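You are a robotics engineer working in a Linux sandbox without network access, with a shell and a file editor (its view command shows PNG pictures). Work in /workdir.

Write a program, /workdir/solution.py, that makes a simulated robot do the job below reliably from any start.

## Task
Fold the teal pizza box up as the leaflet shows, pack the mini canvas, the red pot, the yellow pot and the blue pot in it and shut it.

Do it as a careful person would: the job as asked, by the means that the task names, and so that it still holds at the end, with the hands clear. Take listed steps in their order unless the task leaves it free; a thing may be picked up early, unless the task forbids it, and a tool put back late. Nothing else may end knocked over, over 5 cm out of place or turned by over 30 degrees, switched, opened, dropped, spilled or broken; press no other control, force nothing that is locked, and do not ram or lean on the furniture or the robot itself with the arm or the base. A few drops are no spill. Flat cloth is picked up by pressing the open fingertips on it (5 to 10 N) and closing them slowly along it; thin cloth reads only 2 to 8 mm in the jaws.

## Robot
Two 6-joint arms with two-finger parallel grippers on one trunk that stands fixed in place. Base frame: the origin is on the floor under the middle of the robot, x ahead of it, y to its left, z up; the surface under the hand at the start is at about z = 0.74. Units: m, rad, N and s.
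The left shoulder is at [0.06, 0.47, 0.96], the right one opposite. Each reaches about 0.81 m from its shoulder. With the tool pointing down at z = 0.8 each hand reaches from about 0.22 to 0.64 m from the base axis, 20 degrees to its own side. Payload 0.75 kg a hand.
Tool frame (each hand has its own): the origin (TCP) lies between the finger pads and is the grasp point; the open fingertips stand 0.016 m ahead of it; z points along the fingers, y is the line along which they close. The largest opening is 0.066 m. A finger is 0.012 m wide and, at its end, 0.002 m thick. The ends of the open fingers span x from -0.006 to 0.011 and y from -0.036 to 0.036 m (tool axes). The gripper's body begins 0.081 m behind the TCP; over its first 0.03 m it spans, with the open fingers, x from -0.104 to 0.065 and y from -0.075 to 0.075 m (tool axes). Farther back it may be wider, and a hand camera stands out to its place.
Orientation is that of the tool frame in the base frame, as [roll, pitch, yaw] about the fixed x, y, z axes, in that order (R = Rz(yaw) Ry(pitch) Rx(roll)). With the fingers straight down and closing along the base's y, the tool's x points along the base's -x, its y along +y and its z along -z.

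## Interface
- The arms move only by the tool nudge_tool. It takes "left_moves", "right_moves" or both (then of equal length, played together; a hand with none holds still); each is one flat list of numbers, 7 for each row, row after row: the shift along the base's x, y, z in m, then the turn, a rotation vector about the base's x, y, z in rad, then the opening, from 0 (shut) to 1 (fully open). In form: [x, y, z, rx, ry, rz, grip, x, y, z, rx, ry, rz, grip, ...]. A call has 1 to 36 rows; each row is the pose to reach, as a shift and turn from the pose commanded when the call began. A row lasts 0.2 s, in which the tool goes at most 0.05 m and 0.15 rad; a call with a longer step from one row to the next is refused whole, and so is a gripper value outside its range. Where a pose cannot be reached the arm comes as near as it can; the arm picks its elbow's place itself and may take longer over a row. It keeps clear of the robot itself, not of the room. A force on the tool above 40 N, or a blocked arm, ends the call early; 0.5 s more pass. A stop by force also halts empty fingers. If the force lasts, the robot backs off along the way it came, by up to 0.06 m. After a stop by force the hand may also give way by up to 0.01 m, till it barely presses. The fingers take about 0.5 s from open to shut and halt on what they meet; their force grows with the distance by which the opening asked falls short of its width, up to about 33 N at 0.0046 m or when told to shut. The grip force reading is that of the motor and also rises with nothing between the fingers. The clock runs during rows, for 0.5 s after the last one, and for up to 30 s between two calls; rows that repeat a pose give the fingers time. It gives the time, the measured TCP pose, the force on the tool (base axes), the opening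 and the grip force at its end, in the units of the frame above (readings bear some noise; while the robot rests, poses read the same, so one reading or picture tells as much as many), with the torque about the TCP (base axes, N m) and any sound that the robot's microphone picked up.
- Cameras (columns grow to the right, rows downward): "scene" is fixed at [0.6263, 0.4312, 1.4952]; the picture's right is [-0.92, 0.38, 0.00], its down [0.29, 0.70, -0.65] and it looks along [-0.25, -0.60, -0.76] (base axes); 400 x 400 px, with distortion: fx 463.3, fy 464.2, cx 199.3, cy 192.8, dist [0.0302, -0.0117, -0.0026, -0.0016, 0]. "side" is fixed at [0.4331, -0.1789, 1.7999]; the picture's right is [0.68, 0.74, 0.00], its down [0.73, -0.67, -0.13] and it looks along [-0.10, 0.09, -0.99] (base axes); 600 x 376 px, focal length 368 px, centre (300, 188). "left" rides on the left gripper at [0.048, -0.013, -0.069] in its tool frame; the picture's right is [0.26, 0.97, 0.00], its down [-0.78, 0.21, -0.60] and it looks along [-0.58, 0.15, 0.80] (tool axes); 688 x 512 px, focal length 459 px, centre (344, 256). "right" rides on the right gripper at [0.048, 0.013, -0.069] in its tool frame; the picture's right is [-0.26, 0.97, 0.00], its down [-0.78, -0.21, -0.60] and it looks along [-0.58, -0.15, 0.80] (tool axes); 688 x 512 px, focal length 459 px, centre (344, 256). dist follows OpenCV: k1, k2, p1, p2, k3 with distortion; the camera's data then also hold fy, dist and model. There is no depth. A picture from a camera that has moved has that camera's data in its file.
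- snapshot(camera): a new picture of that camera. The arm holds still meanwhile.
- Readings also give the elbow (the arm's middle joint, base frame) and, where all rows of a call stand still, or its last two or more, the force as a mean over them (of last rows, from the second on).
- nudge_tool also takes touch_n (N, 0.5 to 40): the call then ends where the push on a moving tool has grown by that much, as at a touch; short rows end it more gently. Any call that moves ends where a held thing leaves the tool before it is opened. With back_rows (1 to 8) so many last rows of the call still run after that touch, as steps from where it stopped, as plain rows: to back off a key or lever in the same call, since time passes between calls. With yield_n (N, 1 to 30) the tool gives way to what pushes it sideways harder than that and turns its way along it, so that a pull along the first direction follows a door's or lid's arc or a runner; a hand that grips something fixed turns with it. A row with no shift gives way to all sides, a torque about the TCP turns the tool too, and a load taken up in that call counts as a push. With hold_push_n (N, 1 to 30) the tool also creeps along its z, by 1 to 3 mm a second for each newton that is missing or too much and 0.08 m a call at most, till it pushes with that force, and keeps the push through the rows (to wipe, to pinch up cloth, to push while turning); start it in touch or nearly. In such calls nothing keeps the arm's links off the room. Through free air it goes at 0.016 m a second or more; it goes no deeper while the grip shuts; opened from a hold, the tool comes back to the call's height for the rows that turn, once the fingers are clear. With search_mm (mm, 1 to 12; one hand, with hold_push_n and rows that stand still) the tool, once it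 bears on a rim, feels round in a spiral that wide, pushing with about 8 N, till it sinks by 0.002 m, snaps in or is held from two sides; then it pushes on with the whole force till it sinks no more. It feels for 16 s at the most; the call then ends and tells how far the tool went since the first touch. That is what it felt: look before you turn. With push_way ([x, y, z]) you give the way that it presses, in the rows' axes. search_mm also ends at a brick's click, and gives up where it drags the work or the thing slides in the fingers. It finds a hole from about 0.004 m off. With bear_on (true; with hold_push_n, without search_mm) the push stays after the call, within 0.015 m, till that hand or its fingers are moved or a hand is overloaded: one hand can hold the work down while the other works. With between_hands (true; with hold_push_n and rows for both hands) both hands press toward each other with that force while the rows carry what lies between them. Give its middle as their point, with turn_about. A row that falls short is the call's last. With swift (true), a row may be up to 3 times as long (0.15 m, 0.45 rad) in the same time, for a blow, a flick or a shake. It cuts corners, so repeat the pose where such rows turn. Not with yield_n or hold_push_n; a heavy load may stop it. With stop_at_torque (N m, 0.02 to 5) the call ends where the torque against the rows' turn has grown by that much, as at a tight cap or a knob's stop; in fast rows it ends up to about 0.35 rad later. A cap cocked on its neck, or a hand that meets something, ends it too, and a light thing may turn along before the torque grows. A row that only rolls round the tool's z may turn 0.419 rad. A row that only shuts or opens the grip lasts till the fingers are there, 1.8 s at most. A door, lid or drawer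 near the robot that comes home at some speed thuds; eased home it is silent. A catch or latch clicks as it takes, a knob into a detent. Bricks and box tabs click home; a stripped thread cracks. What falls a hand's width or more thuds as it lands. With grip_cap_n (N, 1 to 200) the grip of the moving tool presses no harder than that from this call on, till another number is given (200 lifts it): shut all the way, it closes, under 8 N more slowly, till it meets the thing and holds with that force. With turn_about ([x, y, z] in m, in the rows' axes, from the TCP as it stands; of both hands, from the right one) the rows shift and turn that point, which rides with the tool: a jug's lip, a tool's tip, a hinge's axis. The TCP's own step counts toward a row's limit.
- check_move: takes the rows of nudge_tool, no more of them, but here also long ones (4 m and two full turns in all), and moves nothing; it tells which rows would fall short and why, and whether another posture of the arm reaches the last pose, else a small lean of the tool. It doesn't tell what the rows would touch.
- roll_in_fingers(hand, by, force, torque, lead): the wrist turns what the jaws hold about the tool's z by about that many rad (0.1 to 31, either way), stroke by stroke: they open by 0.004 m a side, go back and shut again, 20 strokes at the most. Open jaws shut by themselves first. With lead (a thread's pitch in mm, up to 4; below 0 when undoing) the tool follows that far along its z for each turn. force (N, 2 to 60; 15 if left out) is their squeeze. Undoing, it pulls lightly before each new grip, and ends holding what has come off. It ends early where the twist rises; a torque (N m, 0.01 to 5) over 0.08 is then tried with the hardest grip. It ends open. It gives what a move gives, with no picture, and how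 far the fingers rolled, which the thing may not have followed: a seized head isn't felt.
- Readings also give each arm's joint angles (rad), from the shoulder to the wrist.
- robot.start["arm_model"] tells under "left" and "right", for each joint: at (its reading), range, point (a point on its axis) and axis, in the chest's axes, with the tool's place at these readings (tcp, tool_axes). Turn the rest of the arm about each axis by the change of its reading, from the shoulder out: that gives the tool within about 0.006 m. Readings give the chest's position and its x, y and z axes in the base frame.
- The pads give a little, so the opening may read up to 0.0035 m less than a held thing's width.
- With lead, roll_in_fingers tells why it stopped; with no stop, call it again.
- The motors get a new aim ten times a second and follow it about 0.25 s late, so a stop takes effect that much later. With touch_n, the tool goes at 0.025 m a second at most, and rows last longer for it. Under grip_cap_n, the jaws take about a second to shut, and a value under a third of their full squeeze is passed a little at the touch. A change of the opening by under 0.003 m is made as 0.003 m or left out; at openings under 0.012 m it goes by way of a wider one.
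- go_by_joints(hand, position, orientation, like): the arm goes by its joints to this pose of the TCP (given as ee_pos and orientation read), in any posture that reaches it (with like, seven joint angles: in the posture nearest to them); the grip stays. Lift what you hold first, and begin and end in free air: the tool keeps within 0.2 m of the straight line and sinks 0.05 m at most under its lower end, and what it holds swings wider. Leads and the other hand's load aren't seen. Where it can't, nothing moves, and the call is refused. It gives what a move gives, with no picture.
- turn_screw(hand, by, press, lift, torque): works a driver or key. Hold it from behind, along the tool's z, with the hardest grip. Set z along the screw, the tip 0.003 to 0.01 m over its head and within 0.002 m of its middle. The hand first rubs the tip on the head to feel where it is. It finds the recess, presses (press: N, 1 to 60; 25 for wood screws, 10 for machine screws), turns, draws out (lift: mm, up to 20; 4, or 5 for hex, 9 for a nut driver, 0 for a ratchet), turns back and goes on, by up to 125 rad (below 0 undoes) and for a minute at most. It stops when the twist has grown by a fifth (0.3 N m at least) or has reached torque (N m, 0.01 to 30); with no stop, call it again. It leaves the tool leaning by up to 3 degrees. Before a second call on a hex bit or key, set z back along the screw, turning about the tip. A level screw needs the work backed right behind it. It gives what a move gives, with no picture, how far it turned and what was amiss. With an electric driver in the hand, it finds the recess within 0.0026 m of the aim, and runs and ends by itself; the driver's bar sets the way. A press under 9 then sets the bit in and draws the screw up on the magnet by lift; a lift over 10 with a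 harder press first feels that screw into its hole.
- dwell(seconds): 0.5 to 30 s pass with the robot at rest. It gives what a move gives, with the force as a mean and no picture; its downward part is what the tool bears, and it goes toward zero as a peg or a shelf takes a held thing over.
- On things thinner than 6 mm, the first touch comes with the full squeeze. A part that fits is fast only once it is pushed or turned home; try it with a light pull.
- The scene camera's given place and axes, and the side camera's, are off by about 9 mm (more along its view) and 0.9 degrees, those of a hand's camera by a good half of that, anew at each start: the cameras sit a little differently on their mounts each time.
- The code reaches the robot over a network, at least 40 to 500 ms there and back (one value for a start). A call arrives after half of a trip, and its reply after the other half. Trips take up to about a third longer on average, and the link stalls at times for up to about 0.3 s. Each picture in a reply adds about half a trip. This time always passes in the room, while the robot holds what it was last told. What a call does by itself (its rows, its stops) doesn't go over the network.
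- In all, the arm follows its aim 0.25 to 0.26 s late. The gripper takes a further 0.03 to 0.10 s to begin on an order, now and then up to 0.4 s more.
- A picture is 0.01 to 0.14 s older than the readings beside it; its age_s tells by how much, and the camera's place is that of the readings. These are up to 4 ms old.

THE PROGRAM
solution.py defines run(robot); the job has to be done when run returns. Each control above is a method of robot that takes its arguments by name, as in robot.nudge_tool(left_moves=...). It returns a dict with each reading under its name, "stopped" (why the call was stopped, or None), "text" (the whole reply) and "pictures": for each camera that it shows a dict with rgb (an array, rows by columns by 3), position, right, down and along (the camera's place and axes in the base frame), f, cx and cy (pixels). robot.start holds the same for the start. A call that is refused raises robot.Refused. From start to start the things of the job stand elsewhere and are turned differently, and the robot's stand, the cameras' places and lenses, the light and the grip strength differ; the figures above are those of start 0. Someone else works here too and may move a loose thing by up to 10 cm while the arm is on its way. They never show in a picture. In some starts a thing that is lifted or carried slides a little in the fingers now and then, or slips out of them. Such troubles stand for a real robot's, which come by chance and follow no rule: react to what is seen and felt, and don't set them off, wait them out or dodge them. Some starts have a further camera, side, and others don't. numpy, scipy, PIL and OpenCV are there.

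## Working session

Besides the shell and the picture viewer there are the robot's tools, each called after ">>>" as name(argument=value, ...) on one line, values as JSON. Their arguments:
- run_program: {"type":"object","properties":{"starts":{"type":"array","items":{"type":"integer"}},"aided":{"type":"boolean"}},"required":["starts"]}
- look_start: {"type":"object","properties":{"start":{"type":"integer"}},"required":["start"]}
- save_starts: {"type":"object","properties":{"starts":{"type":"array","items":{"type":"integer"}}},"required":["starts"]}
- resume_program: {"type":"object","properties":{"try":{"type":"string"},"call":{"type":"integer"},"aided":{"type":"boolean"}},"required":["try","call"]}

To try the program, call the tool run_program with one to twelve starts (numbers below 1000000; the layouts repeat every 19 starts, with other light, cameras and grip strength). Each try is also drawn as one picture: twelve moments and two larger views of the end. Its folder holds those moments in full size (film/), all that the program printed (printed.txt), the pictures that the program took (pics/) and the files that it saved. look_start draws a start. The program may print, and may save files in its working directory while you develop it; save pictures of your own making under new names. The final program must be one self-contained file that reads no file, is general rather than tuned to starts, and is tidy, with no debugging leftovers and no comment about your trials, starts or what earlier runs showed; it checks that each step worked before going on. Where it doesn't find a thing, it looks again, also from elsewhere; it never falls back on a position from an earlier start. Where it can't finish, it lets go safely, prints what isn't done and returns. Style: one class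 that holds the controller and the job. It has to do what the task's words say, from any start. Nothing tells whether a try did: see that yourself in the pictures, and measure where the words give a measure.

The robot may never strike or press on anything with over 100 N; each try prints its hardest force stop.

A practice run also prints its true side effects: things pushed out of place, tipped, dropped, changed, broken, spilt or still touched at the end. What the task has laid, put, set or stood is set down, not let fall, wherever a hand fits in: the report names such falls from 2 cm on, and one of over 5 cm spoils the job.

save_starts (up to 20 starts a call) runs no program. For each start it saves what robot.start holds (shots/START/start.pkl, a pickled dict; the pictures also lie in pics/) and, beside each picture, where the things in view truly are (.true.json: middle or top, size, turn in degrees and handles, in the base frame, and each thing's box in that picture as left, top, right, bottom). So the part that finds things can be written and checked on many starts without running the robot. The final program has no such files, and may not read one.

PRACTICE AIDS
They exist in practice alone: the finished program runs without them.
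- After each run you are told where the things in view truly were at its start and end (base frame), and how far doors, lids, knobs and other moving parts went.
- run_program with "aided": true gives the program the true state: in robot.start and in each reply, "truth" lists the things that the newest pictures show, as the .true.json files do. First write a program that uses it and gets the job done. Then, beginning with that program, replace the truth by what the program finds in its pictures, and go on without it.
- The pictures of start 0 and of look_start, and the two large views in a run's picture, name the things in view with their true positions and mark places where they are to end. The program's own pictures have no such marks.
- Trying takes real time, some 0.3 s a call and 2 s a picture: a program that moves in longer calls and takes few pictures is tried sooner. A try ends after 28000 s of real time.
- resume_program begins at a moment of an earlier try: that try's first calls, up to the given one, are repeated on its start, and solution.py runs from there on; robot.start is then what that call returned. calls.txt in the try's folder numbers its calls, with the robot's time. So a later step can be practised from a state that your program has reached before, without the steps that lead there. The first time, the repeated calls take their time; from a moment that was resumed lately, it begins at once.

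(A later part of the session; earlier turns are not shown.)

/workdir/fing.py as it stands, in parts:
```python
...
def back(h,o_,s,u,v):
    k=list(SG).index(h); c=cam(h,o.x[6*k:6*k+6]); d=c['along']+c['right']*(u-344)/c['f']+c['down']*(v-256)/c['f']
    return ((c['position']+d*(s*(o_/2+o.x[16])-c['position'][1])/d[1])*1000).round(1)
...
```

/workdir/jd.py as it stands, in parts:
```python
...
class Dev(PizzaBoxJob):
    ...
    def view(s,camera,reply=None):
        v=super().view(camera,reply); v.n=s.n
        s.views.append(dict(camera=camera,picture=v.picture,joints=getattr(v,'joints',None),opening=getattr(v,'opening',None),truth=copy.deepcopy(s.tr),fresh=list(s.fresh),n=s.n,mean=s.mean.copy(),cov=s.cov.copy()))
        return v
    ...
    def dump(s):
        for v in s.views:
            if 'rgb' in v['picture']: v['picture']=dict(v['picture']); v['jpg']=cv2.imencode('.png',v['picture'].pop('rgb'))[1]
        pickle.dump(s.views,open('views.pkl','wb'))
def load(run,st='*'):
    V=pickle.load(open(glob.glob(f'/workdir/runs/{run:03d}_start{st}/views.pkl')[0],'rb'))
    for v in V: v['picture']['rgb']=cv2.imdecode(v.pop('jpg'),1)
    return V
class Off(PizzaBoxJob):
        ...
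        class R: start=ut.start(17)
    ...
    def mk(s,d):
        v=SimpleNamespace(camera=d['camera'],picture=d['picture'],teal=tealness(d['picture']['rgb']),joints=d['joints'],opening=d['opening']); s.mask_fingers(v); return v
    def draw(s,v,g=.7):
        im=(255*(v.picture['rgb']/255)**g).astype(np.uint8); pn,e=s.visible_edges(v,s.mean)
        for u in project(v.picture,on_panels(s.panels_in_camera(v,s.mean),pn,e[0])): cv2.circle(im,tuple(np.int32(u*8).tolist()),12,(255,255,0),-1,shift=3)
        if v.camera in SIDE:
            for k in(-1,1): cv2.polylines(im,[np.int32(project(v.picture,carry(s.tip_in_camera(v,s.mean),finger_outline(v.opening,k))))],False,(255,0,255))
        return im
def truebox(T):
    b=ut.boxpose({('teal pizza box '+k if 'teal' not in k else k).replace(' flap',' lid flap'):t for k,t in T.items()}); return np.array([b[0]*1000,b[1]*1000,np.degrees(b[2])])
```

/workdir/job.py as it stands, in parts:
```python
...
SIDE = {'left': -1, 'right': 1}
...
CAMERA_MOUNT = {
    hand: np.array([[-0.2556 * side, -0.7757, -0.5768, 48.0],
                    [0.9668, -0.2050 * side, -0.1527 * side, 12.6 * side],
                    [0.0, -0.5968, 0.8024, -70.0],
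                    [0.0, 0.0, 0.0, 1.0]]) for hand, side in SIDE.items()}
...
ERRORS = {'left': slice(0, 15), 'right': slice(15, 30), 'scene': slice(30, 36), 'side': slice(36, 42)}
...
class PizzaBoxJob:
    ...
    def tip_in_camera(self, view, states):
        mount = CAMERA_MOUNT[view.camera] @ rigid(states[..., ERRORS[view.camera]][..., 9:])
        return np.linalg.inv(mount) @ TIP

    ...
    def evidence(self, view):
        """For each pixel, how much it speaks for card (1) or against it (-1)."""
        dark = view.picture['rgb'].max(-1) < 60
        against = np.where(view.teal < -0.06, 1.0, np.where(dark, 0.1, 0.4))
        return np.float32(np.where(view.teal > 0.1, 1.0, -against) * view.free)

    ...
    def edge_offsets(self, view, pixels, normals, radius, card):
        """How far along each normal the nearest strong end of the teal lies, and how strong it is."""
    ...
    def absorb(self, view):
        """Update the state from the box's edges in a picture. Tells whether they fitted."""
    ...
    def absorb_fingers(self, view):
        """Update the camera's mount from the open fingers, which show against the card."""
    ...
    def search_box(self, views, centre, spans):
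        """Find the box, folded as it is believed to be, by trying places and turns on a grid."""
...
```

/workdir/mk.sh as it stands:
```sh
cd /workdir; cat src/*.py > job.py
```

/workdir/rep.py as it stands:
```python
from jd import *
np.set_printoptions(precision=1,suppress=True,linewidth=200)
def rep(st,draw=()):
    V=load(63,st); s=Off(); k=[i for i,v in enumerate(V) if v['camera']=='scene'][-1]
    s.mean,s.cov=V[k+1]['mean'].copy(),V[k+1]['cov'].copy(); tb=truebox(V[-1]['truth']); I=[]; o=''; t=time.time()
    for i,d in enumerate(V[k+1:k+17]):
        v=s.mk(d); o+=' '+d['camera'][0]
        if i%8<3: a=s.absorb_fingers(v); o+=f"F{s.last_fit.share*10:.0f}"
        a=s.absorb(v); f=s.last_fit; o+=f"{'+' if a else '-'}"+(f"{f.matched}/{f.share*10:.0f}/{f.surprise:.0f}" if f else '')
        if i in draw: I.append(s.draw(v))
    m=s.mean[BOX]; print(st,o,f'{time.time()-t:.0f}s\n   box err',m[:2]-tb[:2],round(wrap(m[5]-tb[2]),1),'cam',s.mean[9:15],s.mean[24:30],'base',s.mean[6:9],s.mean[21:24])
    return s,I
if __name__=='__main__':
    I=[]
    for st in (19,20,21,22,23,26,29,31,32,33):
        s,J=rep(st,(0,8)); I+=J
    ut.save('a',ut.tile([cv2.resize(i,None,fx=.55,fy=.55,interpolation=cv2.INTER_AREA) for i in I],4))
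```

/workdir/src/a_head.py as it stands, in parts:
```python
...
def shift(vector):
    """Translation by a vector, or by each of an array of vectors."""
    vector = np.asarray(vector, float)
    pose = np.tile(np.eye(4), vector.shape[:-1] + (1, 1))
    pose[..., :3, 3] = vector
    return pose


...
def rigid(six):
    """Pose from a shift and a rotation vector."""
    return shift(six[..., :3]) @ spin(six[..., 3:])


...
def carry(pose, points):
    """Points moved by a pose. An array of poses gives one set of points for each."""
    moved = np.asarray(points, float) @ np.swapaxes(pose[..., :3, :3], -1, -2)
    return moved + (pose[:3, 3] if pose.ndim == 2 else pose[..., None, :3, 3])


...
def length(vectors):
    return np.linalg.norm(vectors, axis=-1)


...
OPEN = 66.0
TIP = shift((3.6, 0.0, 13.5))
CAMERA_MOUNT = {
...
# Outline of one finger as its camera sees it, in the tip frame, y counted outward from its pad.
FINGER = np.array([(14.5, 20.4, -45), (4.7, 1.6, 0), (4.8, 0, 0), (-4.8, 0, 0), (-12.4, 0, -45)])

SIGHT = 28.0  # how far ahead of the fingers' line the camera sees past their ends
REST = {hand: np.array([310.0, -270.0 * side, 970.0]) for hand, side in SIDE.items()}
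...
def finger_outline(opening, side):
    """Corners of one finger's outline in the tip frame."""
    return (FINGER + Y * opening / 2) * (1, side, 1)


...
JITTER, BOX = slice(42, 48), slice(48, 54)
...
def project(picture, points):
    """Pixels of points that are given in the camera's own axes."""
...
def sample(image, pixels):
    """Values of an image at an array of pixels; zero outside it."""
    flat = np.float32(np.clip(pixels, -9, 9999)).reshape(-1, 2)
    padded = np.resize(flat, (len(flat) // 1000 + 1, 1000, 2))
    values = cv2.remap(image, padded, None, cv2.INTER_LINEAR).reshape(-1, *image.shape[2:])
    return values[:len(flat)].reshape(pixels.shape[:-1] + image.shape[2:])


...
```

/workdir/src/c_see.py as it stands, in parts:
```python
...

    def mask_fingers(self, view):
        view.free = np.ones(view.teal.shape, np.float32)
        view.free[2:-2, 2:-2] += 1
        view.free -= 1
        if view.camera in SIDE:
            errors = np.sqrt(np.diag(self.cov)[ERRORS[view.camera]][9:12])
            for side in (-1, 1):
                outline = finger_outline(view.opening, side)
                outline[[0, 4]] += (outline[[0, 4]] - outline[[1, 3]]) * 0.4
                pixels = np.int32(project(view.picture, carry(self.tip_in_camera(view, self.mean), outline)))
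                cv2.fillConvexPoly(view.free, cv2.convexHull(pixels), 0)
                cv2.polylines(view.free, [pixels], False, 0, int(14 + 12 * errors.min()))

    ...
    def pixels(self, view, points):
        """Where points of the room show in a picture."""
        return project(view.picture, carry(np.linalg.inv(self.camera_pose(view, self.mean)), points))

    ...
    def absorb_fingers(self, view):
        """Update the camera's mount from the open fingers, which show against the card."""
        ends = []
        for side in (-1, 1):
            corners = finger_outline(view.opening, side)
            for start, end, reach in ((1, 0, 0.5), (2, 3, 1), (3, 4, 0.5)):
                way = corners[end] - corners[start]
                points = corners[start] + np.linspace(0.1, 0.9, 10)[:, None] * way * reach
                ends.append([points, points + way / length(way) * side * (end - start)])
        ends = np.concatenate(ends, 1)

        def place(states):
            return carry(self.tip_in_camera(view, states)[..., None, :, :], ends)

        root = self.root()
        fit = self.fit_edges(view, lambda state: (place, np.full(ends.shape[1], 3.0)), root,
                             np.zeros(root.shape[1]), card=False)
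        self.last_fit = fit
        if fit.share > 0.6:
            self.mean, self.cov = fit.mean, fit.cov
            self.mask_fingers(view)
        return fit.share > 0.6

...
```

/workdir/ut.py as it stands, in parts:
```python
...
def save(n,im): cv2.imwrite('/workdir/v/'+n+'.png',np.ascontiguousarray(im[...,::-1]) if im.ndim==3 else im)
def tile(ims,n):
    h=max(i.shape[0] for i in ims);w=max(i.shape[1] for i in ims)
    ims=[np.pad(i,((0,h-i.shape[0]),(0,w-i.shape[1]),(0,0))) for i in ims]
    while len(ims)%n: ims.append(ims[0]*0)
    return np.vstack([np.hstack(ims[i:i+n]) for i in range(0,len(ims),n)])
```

View /workdir/v/a.png

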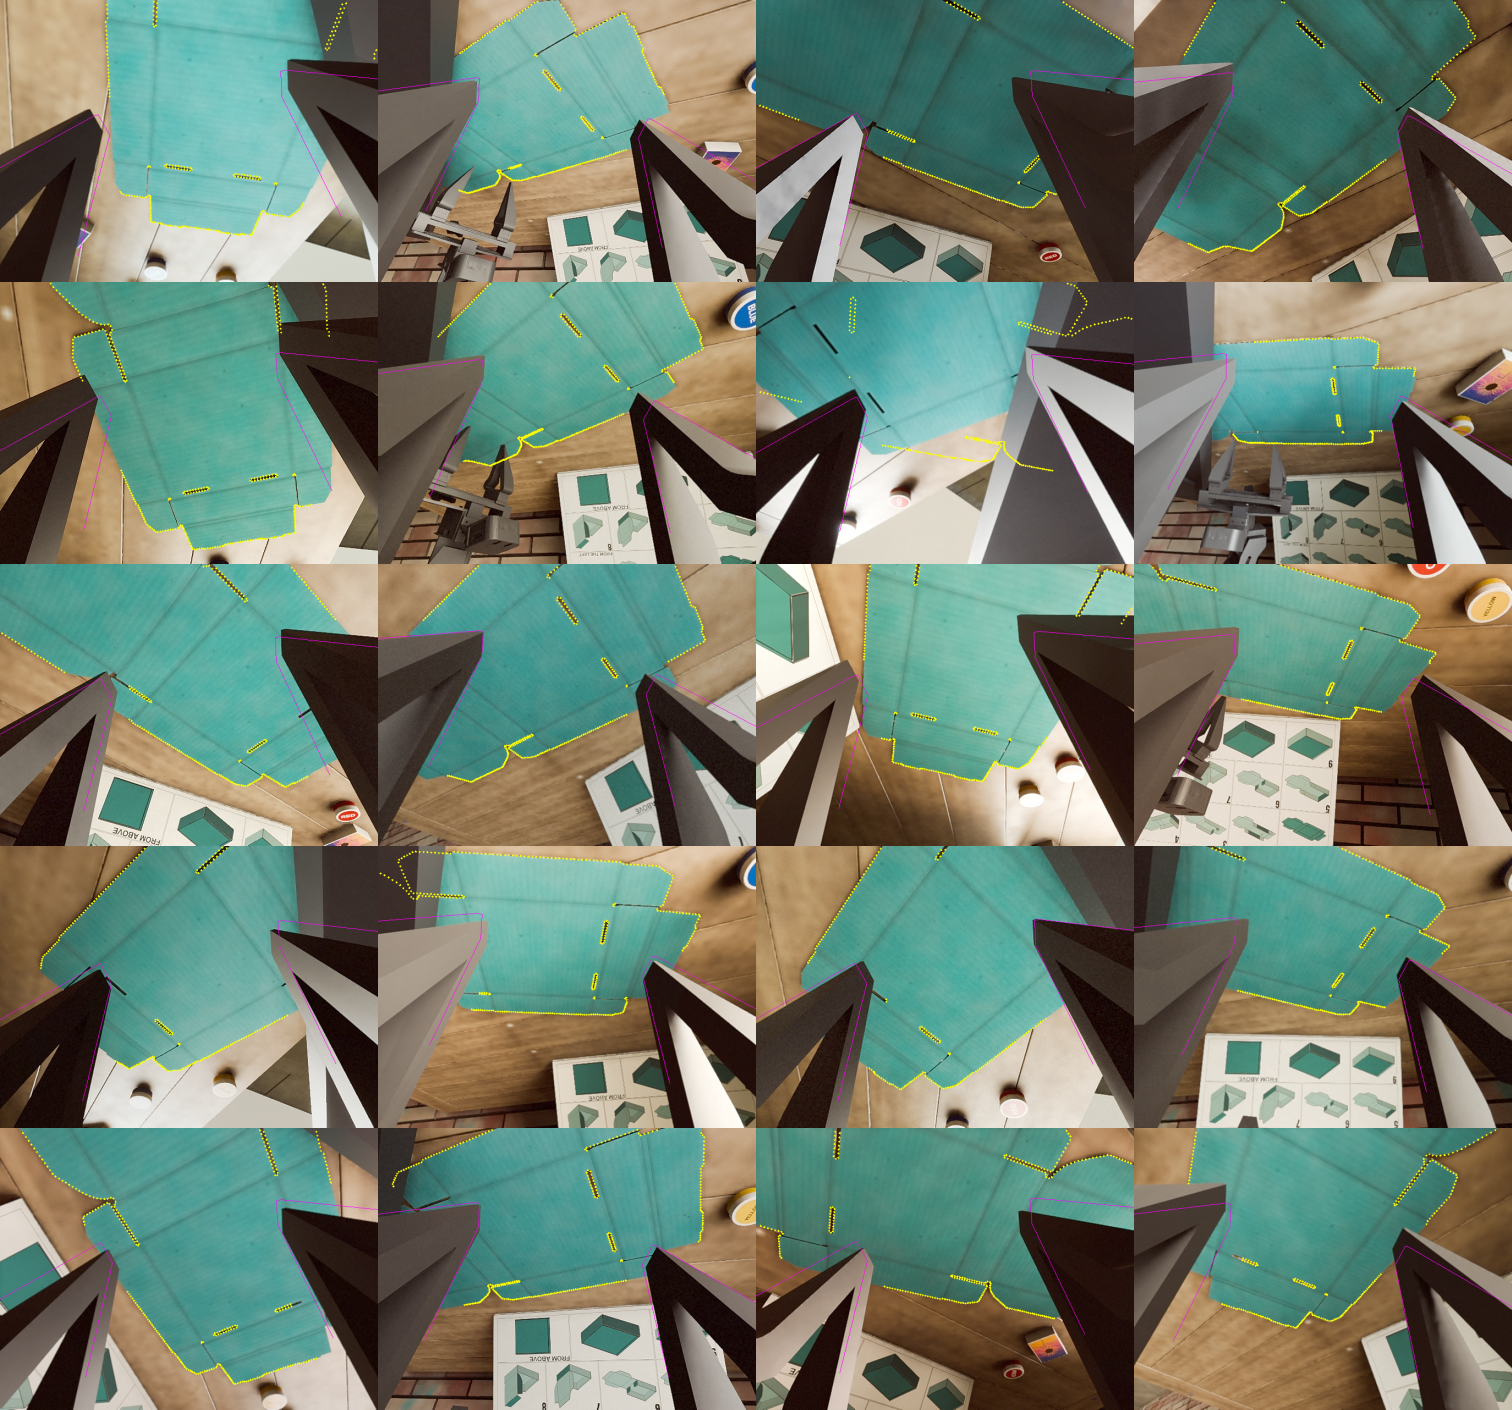

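```bash
cd /workdir; python3 - <<'E'
p='/workdir/src/c_see.py'; t=open(p).read()
t=t.replace("* side * (end - start)])","* side * (start - end)])")
t=t.replace('''    def mask_fingers(self, view):
        view.free = np.ones(view.teal.shape, np.float32)
        view.free[2:-2, 2:-2] += 1
        view.free -= 1
''','''    def mask_robot(self, view):
        """Mark the pixels that the robot's beam and the camera's own hand leave free."""
        view.free = np.zeros(view.teal.shape, np.float32)
        view.free[2:-2, 2:-2] = 1
        for face in BEAM:
            cv2.fillPoly(view.free, [np.int32(np.clip(self.pixels(view, face), -9000, 9000))], 0)
''').replace('mask_fingers','mask_robot')
t=t.replace('''        if fit.share > 0.6:
            self.mean, self.cov = fit.mean, fit.cov
            self.mask_robot(view)
        return fit.share > 0.6''','''        if fit.share > 0.4:
            self.mean, self.cov = fit.mean, fit.cov
            self.mask_robot(view)
        return fit.share > 0.7''')
open(p,'w').write(t)
p='/workdir/src/a_head.py'; t=open(p).read()
t=t.replace('''SIGHT = 28.0''','''# Top and front of the beam that carries the arms and overhangs the table.
BEAM = [np.vstack([np.linspace((195, -600, 835), (195, 600, 835), 40),
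                   np.linspace((x, 600, z), (x, -600, z), 40)]) for x, z in ((-50, 835), (195, 785))]
SIGHT = 28.0''')
open(p,'w').write(t)
E
sed -i 's/mask_fingers/mask_robot/' jd.py; sh mk.sh; sed -i 's/if i%8<3: a=/if 1: a=/; s/rep(st,(0,8))/rep(st,(1,15))/' rep.py; python3 rep.py
```

```text
19  rF5+173/8/3 rF5+135/7/1 rF1+36/6/0 rF5+178/8/1 rF5+146/8/2 rF5+99/10/2 rF5+94/10/2 rF6+124/7/2 lF6+269/9/1 lF10+191/8/2 lF5+276/8/1 lF9+253/9/2 lF9+261/9/1 lF7+191/10/1 lF9+143/8/1 lF10+183/8/1 5s
   box err [ 3.3 -1. ] 1.2 cam [ 4.5 -0.7 -7.2  0.3 -0.2 -0. ] [-2.8  2.4  4.  -0.6  0.4 -0.6] base [ 0.  -1.7  0.4] [ 0.2  2.1 -4.4]
20  rF7+163/8/1 rF8+124/9/1 rF9+177/9/2 rF5+165/9/1 rF9+231/9/2 rF10+222/9/2 rF10+117/10/1 rF9+76/8/1 lF8+261/9/2 lF10+157/10/2 lF9+224/8/2 lF6+356/9/1 lF8+237/8/1 lF8+169/9/1 lF10+161/8/1 lF10+108/7/1 4s
   box err [-4.7 -0.7] 0.2 cam [ 1.5  3.6  0.4  0.2 -0.2 -0.1] [ 2.7  0.4 -9.5 -0.2  1.  -0.1] base [ 0.3  0.2 -0.7] [-0.2 -0.  -1. ]
21  rF6+287/10/1 rF9+205/9/1 rF5+54/9/1 rF5+205/8/1 rF9+140/9/1 rF7+135/10/1 rF8+96/10/0 rF9+147/8/1 lF7+215/8/2 lF10+171/7/1 lF5+256/8/1 lF8+227/8/1 lF8+260/9/1 lF9+164/8/1 lF9+205/8/1 lF9+122/7/1 4s
   box err [-3.  -1.5] -0.7 cam [  1.4   2.7 -13.   -0.3   0.7   0.3] [1.9 7.2 9.6 0.4 0.2 0.2] base [-0.5  1.5 -1.4] [ 0.5 -1.3 -3.4]
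22  rF5-10/1/1 rF8-6/1/1 rF5-2/0/0 rF9-20/1/2 rF8-6/1/1 rF3-7/1/2 rF9-32/4/7 rF9-15/2/3 lF6+238/9/8 lF10+148/7/3 lF5+205/8/1 lF8+77/6/1 lF8+180/8/1 lF8+153/8/1 lF5-39/4/0 lF6+99/8/1 4s
   box err [-35.1  -7.5] -3.1 cam [ 1.7 -0.5 -4.5  0.1  0.1 -0.6] [ 1.5  2.8 -2.3 -0.2  0.2  0.2] base [ 0.4  0.7 -1.2] [-0.  0. -0.]
23  rF8+212/8/2 rF10+151/8/1 rF10+228/9/1 rF5+179/9/1 rF10+169/8/1 rF10+222/10/1 rF10+156/10/1 rF10+107/7/1 lF8+257/9/1 lF10+185/8/2 lF9+256/9/1 lF8+274/8/1 lF8+303/8/1 lF8+182/8/0 lF9+217/8/0 lF10+121/7/1 5s
   box err [-2.   1.4] -0.2 cam [ 1.3  3.  -6.6 -0.1  0.3 -0.6] [-2.5  1.8 -0.7 -0.5  0.3 -0.3] base [ 0.1  0.2 -1. ] [-0.2 -0.1 -1.8]
26  rF6+214/9/3 rF6+151/9/1 rF3+113/8/1 rF5+145/8/2 rF7+135/8/2 rF6+125/9/2 rF6+163/9/1 rF5+98/7/1 lF6+250/9/1 lF6+180/9/1 lF5+240/9/1 lF5+194/8/1 lF5+271/8/1 lF5+189/9/1 lF6+184/8/0 lF7+151/9/1 5s
   box err [4.2 2.4] 0.6 cam [-0.6  2.   1.1 -0.5 -0.4  0. ] [ 2.9  8.2 -5.6 -0.6  0.3 -0.1] base [ 0.4 -2.5 -3.4] [ 0.1  2.8 -5.2]
29  rF8+189/9/1 rF10+103/7/2 rF5+50/8/1 rF5+248/9/2 rF10+102/7/1 rF8+84/7/1 rF6+97/9/1 rF10+66/5/0 lF8+226/9/3 lF10+130/8/1 lF8+215/8/1 lF9+138/8/1 lF9+228/9/1 lF8+168/8/1 lF6+91/7/1 lF10+97/8/1 4s
   box err [-1.3  2.8] 1.3 cam [-0.4  1.2 -5.   0.4 -0.4  0.1] [ 2.  -3.6 -2.2 -0.  -0.4 -0.2] base [0.1 0.2 0.5] [ 0.  -0.2 -0.8]
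31  rF10+184/10/2 rF10+119/9/1 rF8+111/9/1 rF9+240/9/2 rF10+159/8/0 rF8+60/8/0 rF8+138/9/1 rF10+92/8/0 lF8+209/9/2 lF10+158/8/0 lF7+234/9/2 lF9+128/8/1 lF8+266/8/1 lF7+176/9/1 lF9+189/8/0 lF10+108/8/1 4s
   box err [6.8 3. ] 0.4 cam [-1.8  2.4 -9.3 -0.1  0.2  0.4] [-1.2 -0.7 -2.8 -0.4 -0.2  0.2] base [ 0.1 -0.8 -1.6] [-0.   0.7 -1.9]
32  rF6+241/8/2 rF9+201/8/1 rF10+134/9/1 rF6+190/8/1 rF10+147/8/1 rF8+142/9/1 rF9+117/10/1 rF9+149/7/1 lF7+250/8/1 lF8+188/8/1 lF7+262/8/1 lF7+270/8/2 lF7+273/9/1 lF7+223/8/0 lF8+209/8/1 lF9+114/8/1 4s
   box err [-3.5  1.2] -0.1 cam [ 0.8 -1.5  0.8  0.1 -0.6 -0.1] [-3.3 -3.2 -1.4 -0.3  0.3  0. ] base [-0.1  1.  -0.3] [ 0.3 -1.1 -3. ]
33  rF8+233/9/1 rF9+149/9/1 rF6+124/10/1 rF5+210/9/1 rF8+224/10/1 rF10+264/10/1 rF8+161/9/1 rF9+95/7/1 lF7+260/10/2 lF10+184/10/1 lF5+147/10/1 lF5+156/10/1 lF9+209/9/0 lF9+191/10/1 lF9+192/10/1 lF10+134/10/1 4s
   box err [ 5.7 -1.7] 0.4 cam [ 4.1  5.4  0.7 -0.3 -0.3  0. ] [ -0.3  -0.6 -12.5   0.2   0.6  -0.1] base [ 0.2  1.8 -0.1] [-0.1 -1.7 -0.9]
```

View /workdir/v/a.png

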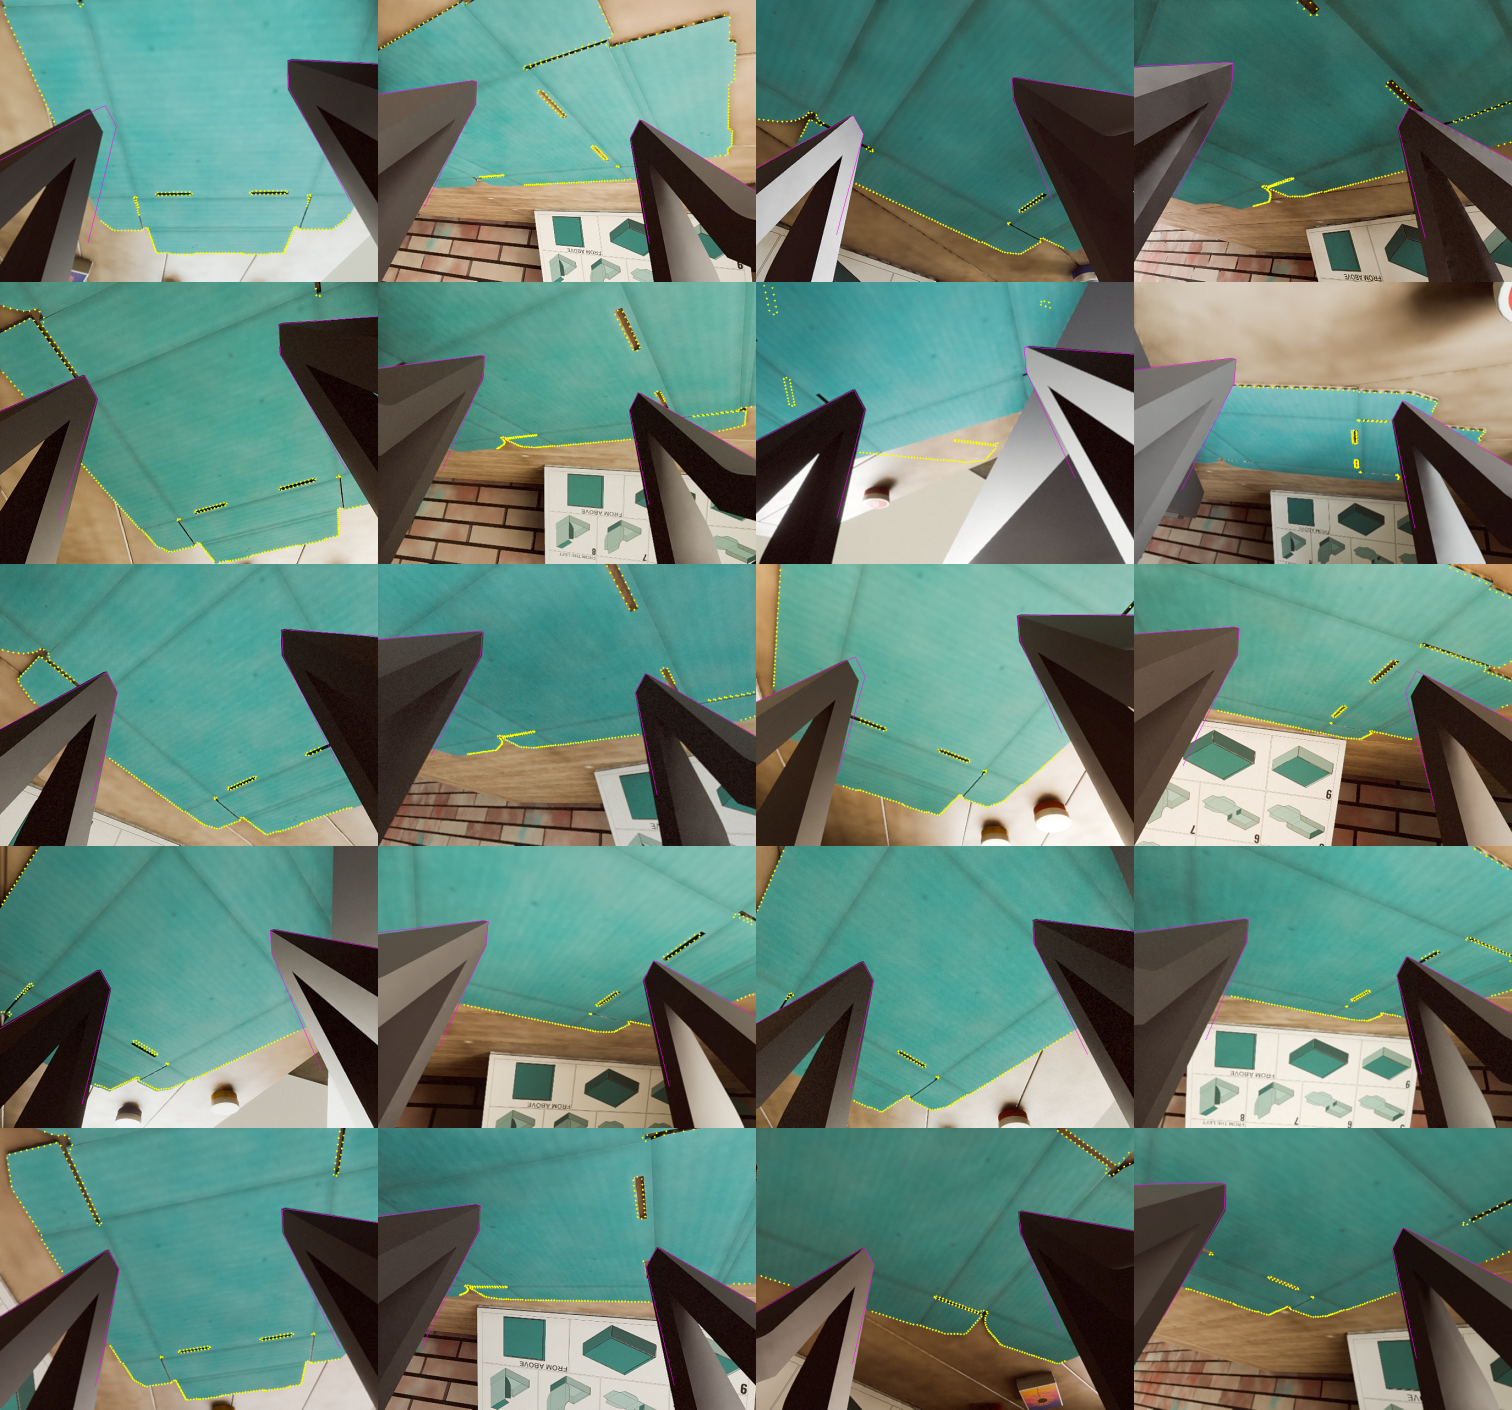

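```bash
cd /workdir; cat > fitfing.py <<'E'
from jd import *
from scipy.optimize import least_squares
np.set_printoptions(precision=2,suppress=True,linewidth=200)
D=[]
for st in (19,20,21,23,26,29,31,32,33):
    V=load(63,st); k=[i for i,v in enumerate(V) if v['camera']=='scene'][-1]; R={}
    for h in SIDE:
        s=Off(); W=[s.mk(d) for d in V[k+1:k+17] if d['camera']==h]; v=W[0]; v.teal=np.max([w.teal for w in W],0); s.absorb_fingers(v); sh=s.last_fit.share
        obs=[]
        for side in(-1,1):
            c=project(v.picture,carry(s.tip_in_camera(v,s.mean),finger_outline(v.opening,side)))
            for a,b,re_ in((1,0,.6),(2,3,1),(3,4,.6)):
                u=c[a]+np.linspace(.12,.88,12)[:,None]*(c[b]-c[a])*re_; t=(c[b]-c[a])*side*(a-b); n=t[::-1]*(-1,1)/length(t)
                f,w=s.edge_offsets(v,u,np.tile(n,(12,1)),np.full(12,10.),False); ok=(w>.5)&(u[:,0]>12)&(u[:,0]<675)&(u[:,1]<500); obs.append((side,a,b,(u+f[:,None]*n)[ok]))
        R[h]=(v,s.mean.copy(),obs,sh)
    s=Off(); s.mean,s.cov=V[k+1]['mean'].copy(),V[k+1]['cov'].copy()
    for d in V[k+1:]:
        v=s.mk(d); o=Off(); o.mean=s.mean.copy(); e=ERRORS[v.camera]; o.mean[e][9:]=R[v.camera][1][e][9:]; o.cov*=.01; o.mask_robot(v); s.absorb(v)
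    for h in SIDE:
        e=ERRORS[h]; i=np.arange(e.start+9,e.stop); D.append((h,R[h][0].picture,R[h][0].opening,R[h][2],s.mean[i],np.linalg.cholesky(np.linalg.inv(s.cov[np.ix_(i,i)])).T))
        print(st,h,round(R[h][3],2),R[h][0].picture['f'],R[h][1][i]-s.mean[i],np.sqrt(np.diag(s.cov)[i]))
def res(x,show=0):
    F=np.array([(x[3],x[4],-45),(x[5],x[6],0),(x[7],0,0),(-x[7],0,x[9]),(x[8],0,-45)]); r=[]; q=[]
    for k,(h,p,o,obs,m,L) in enumerate(D):
        e=x[11+6*k:17+6*k]; T=np.linalg.inv(CAMERA_MOUNT[h]@rigid(m+e))@shift(x[:3]); q+=list(L@e)
        for side,a,b,u in obs:
            c=project(p,carry(T,(F+Y*(o/2+x[10]))*(1,side,1))); t=c[b]-c[a]; r+=list((u-c[a])@(t[::-1]*(-1,1))/length(t)/2)
    if show: print('px rms',np.std(r)*2,'kin',np.std(q),'\n',x[11:].reshape(-1,6).std(0))
    return np.r_[r,q,x[10]*20]
x=np.r_[3.6,0,13.5,14.5,20.4,4.7,1.6,4.8,-12.4,0,0,np.zeros(6*len(D))]; res(x,1)
o=least_squares(res,x,loss='soft_l1',max_nfev=12); print(o.x[:11]); res(o.x,1)
E
python3 fitfing.py
```

```text
19 left 0.97 458.8 [-0.13  0.13  0.57 -0.13  0.26 -0.04] [0.82 1.09 1.39 0.15 0.3  0.39]
19 right 0.93 458.8 [-0.68 -0.23  0.5   0.22  0.23  0.05] [1.09 1.37 1.78 0.2  0.32 0.4 ]
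20 left 0.97 458.8 [-0.06  1.05 -0.48 -0.1   0.17 -0.08] [0.74 0.88 1.07 0.12 0.3  0.39]
20 right 0.92 458.8 [ 0.51  1.9  -2.39  0.18 -0.53 -0.39] [0.89 1.14 1.36 0.12 0.3  0.39]
21 left 1.0 458.8 [ 1.78  2.06 -3.21  0.08 -0.63 -0.28] [1.09 1.45 1.5  0.2  0.31 0.39]
21 right 0.92 458.8 [ 0.8   0.67 -0.42 -0.26 -0.17  0.01] [0.8  1.12 1.61 0.13 0.3  0.39]
23 left 1.0 458.8 [-0.03  2.08 -1.41  0.05 -0.09 -0.35] [1.19 1.52 1.32 0.19 0.31 0.4 ]
23 right 1.0 458.8 [-1.09  0.94 -1.01  0.34  0.1  -0.11] [0.8  1.02 1.3  0.12 0.3  0.39]
26 left 0.93 458.8 [-0.13  0.74  0.24  0.34  0.23 -0.26] [1.57 1.88 1.7  0.24 0.34 0.4 ]
26 right 0.83 458.8 [-0.03  2.14 -2.59  0.36  0.05  0.19] [0.83 1.11 1.55 0.13 0.3  0.39]
29 left 0.95 458.8 [-1.24 -0.5  -1.47 -0.42  0.27  0.16] [0.9  1.2  1.34 0.17 0.31 0.39]
29 right 0.95 458.8 [-1.16  0.63 -0.96  0.02  0.58 -0.34] [1.05 1.35 1.56 0.17 0.32 0.4 ]
31 left 1.0 458.8 [ 1.24  1.2  -3.14 -0.12 -0.4  -0.15] [1.38 1.67 1.61 0.22 0.34 0.4 ]
31 right 0.98 458.8 [-0.16  1.74 -1.97  0.39  0.17 -0.06] [0.88 1.14 1.63 0.14 0.31 0.4 ]
32 left 0.98 458.8 [-0.77  0.4  -0.03  0.    0.3   0.2 ] [1.32 1.52 1.47 0.22 0.33 0.4 ]
32 right 0.93 458.8 [ 0.14  0.91 -0.09  0.34 -0.19 -0.09] [0.82 1.   1.3  0.12 0.3  0.39]
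33 left 1.0 458.8 [-0.31  2.61 -1.09  0.11  0.15  0.14] [1.13 1.66 1.48 0.21 0.32 0.4 ]
33 right 0.95 458.8 [ 0.06  0.48 -0.63 -0.15 -0.32 -0.06] [0.85 1.05 1.33 0.11 0.3  0.39]
px rms 4.213088705248623 kin 0.0 
 [0. 0. 0. 0. 0. 0.]
[ 10.08  -0.04  15.16  10.87  11.29   0.19  -4.35  10.8  -18.82  -0.07  -0.  ]
px rms 0.8720179335529388 kin 0.8824129624521245 
 [0.56 0.79 1.12 0.1  0.32 0.64]
```

```bash
cd /workdir; python3 - <<'E'
t=open('fitfing.py').read()
t=t.replace("return np.r_[r,q,x[10]*20]","return np.r_[r,q,x[10]*20,(x[7]-4.8)*50,(x[5]-4.7)*50,(x[3]-14.5)*50]").replace("x[11:].reshape(-1,6).std(0))","x[11:].reshape(-1,6).std(0),x[11:].reshape(-1,2,6).mean(0))").replace("        print(st,h,round","        0 and print(st,h,round")
open('fitfing.py','w').write(t)
E
python3 fitfing.py
```

```text
px rms 4.213088705248623 kin 0.0 
 [0. 0. 0. 0. 0. 0.] [[0. 0. 0. 0. 0. 0.]
 [0. 0. 0. 0. 0. 0.]]
[  4.     0.08  14.74  14.51  19.17   4.79   0.46   4.81 -13.09   0.3   -0.01]
px rms 1.2116655544341337 kin 0.6769743770825645 
 [0.52 0.61 1.   0.11 0.12 0.24] [[ 0.33  0.28 -0.01  0.01 -0.03 -0.12]
 [-0.4  -0.04  0.01  0.02  0.07  0.07]]
```

```bash
cd /workdir; python3 - <<'E'
p='/workdir/src/a_head.py'; t=open(p).read()
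t=t.replace("TIP = shift((3.6, 0.0, 13.5))","TIP = shift((4.0, 0.0, 14.7))").replace("[(14.5, 20.4, -45), (4.7, 1.6, 0), (4.8, 0, 0), (-4.8, 0, 0), (-12.4, 0, -45)]","[(14.5, 19.5, -45), (4.8, 0.8, 0), (4.8, 0.3, 0), (-4.8, 0.3, 0), (-13.1, 0.3, -45)]")
open(p,'w').write(t)
E
sh mk.sh; cat > t.py <<'E'
from jd import *
V=load(63,22); s=Off(); k=[i for i,v in enumerate(V) if v['camera']=='scene'][-1]; tb=truebox(V[-1]['truth']); print(tb,V[k+1]['mean'][BOX])
W=[s.mk(d) for d in V[:k+1]]; print(s.search_box(W,(400,-100,0),(200,240,176)),s.mean[BOX])
ut.save('a',ut.tile([cv2.resize(np.uint8(s.draw(v)*(.6+.4*v.free[...,None])),(500,380)) for v in W]+[cv2.resize(np.uint8(127+127*s.evidence(v))[...,None].repeat(3,2),(500,380)) for v in W[-1:]],3))
E
python3 t.py
```

```text
[ 294.1158 -191.4928  118.837 ] [ 290. -150.  740.    0.    0.   74.]
1.6659236 [ 290. -180.  740.    0.    0.  116.]
```

View /workdir/v/a.png

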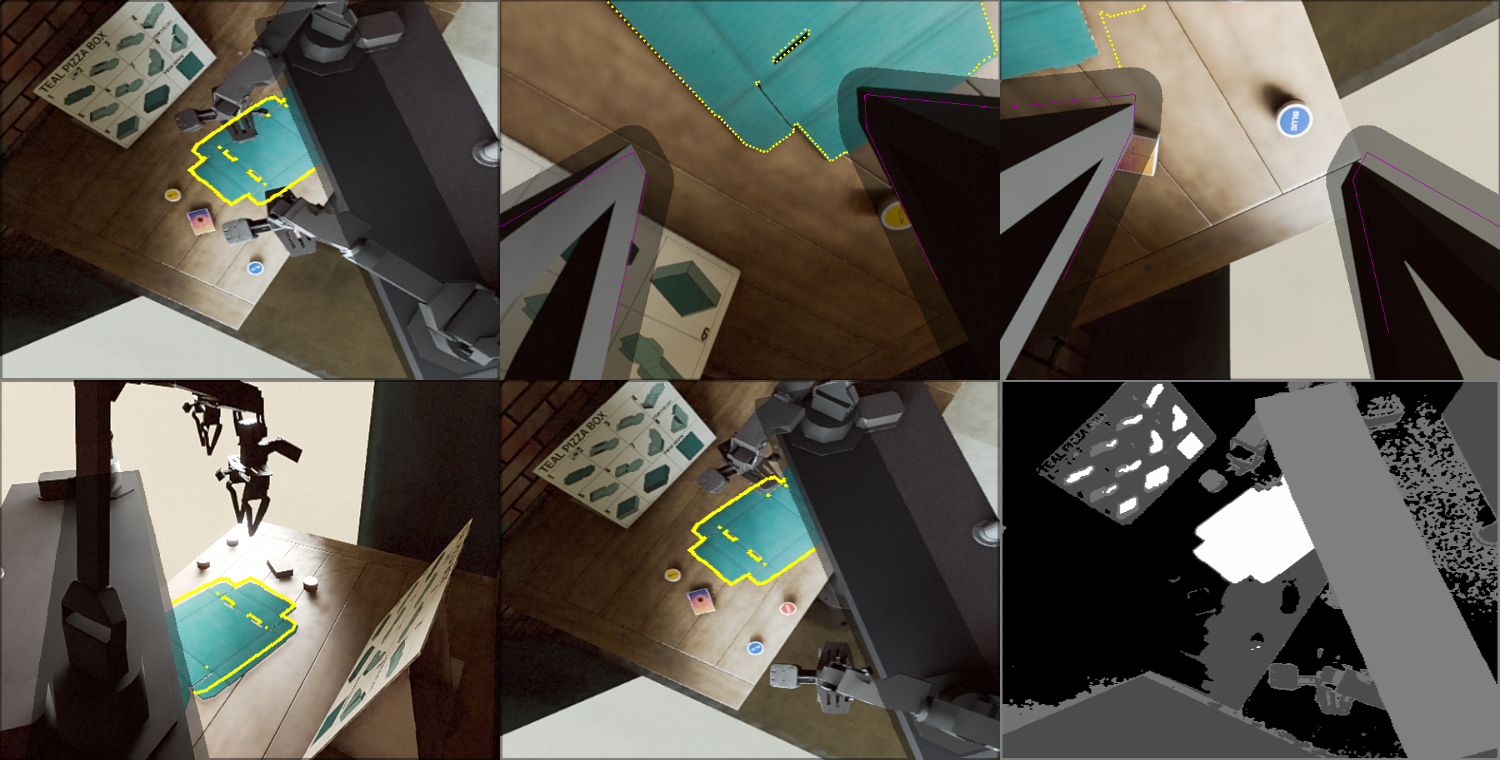

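```bash
cd /workdir; sed -i 's/((-50, 835), (195, 785))/((-200, 835), (195, 785))/' src/a_head.py; sh mk.sh; cat > cal.py <<'E'
from jd import *
np.set_printoptions(precision=1,suppress=True,linewidth=200)
OUT={}
for st in (19,20,21,22,23,26,29,31,32,33):
    V=load(63,st); s=Off(); k=[i for i,v in enumerate(V) if v['camera']=='scene'][-1]; tb=truebox(V[-1]['truth'])
    s.search_box([s.mk(d) for d in V[:k+1]],(400,-100,0),(200,240,176)); back={}; done={}; o=''
    for i,d in enumerate(V[k+1:]):
        v=s.mk(d); h=v.camera
        if not done.get(h):
            back[h]=np.maximum(back.get(h,-1),v.teal); t=v.teal; v.teal=back[h]; m,c=s.mean.copy(),s.cov.copy(); s.absorb_fingers(v); v.teal=t; done[h]=s.last_fit.share>.8; o+=f' F{s.last_fit.share*10:.0f}'
            if not done[h]: s.mean,s.cov=m,c; s.mask_robot(v)
        a=s.absorb(v); f=s.last_fit; o+=f" {h[0]}{'+' if a else '-'}"+(f"{f.share*10:.0f}/{f.surprise:.0f}" if f else '')
    a=s.absorb(s.mk(V[k])); f=s.last_fit; o+=f" S{a} {f.matched}/{f.share*10:.0f}/{f.surprise:.0f}"
    print(st,o,s.mean[BOX][[0,1,5]]-tb); OUT[st]=(s.mean,s.cov)
pickle.dump(OUT,open('v/cal63.pkl','wb'))
E
python3 cal.py; cat > t.py <<'E'
from jd import *
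C=pickle.load(open('v/cal63.pkl','rb')); rows=[]
for st in C:
    V=load(63,st); s=Off(); s.mean,s.cov=C[st]; T=V[-1]['truth']; W=[s.mk(d) for d in V[2:]]; row=[]
    for nm in('mini canvas','red pot','yellow pot','blue pot'):
        c=np.array(T[nm]['centre'])*1000; c[2]=759; g=np.mgrid[-50:50,-50:50]; P=c+np.stack([-g[0],-g[1],0*g[0]],-1); I=[]
        for v in W:
            u=s.pixels(v,P)
            if sample(v.free,u).mean()>.9 and v.camera!='side': I.append(sample(v.picture['rgb'],u))
        I=[I[int(k)] for k in np.linspace(0,len(I)-1,4)]; row+=I
    rows+=row
ut.save('a',ut.tile(rows,16))
E
python3 t.py
```

```text
19  F6 r+8/2 F9 r+7/1 r+8/1 r+8/1 r+9/1 r+10/1 r+10/1 r+7/1 F6 l+9/2 F10 l+9/1 l+8/1 l+9/1 l+9/0 l+10/1 l+8/1 l+8/0 l+10/0 l- l- r-10/1 STrue 224/8/1 [-1.5  0.1  0.5]
20  F7 r+9/1 F9 r+9/1 r+9/2 r+9/1 r+9/2 r+10/2 r+10/1 r+8/1 F8 l+9/2 F9 l+10/2 l+8/2 l+9/1 l+8/1 l+9/1 l+8/1 l+7/1 l+10/0 l+9/1 l- r+10/1 STrue 367/8/2 [-4.4  1.1  0.3]
21  F6 r-3/2 F9 r+5/2 r-3/2 r-4/1 r-3/1 r-3/4 r-2/4 r+6/3 F7 l-4/2 F10 l-3/1 l-4/2 l-3/3 l-4/4 l-3/1 l-4/3 l-3/1 l+6/1 l- l- r+6/3 STrue 197/6/5 [ -55.  -154.5 -180.3]
22  F5 r+7/1 F8 r+9/1 r+9/1 r+6/1 r+8/1 r+8/1 r+6/0 r+10/1 F6 l+9/1 F10 l+7/2 l+8/1 l+7/1 l+8/1 l+7/1 l+6/2 l+8/1 l+10/1 l- l- r+10/1 STrue 200/8/1 [-5.6  1.4 -0.1]
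23  F8 r+8/2 F10 r+8/1 r+9/1 r+9/1 r+8/2 r+9/1 r+10/1 r+7/1 F8 l+9/1 l+8/2 l+9/1 l+8/1 l+8/1 l+8/0 l+8/0 l+7/1 l+10/1 l-9/1 l- r+10/2 STrue 423/9/1 [-2.4  1.2 -0.2]
26  F6 r+9/3 F9 r+9/1 r+8/1 r+9/1 r+8/1 r+10/1 r+10/1 r+7/1 F6 l+9/1 F8 l+9/1 F8 l+9/0 F8 l+8/1 l+8/1 l+8/1 l+8/0 l+9/1 l+10/1 l- l- r+10/1 STrue 253/9/1 [ 2.6 -0.4  0.4]
29  F9 r+9/1 r+7/1 r+8/0 r+9/2 r+7/1 r+7/1 r+9/1 r+5/0 F8 l+9/3 F10 l+8/1 l+8/1 l+8/1 l+9/1 l+8/1 l+7/1 l+8/1 l-5/0 l- l- r+10/1 STrue 235/9/1 [-2.8  1.8  1. ]
31  F10 r+10/2 r+9/1 r+9/1 r+9/2 r+8/1 r+8/0 r+9/1 r+8/0 F8 l+9/2 l+8/0 l+9/2 l+8/1 l+8/1 l+9/1 l+8/0 l+8/0 l+10/2 l- l- r+10/1 STrue 261/9/2 [5.  0.7 0.3]
32  F7 r+8/2 F10 r+8/1 r+9/1 r+8/1 r+8/1 r+9/1 r+10/1 r+8/0 F7 l+8/1 F9 l+8/1 l+8/1 l+8/2 l+9/1 l+8/0 l+8/1 l+8/1 l+10/1 l- l- r+10/1 STrue 312/9/1 [-5.  -0.5 -0.2]
33  F9 r+9/1 r+9/1 r+10/1 r+9/1 r+10/1 r+10/1 r+9/1 r+7/1 F7 l+10/2 F10 l+10/1 l+10/1 l+10/1 l+9/0 l+10/1 l+10/1 l+9/1 l+9/0 l-10/1 l+10/1 r+10/1 STrue 409/9/1 [ 5.8 -1.9  0.3]
```

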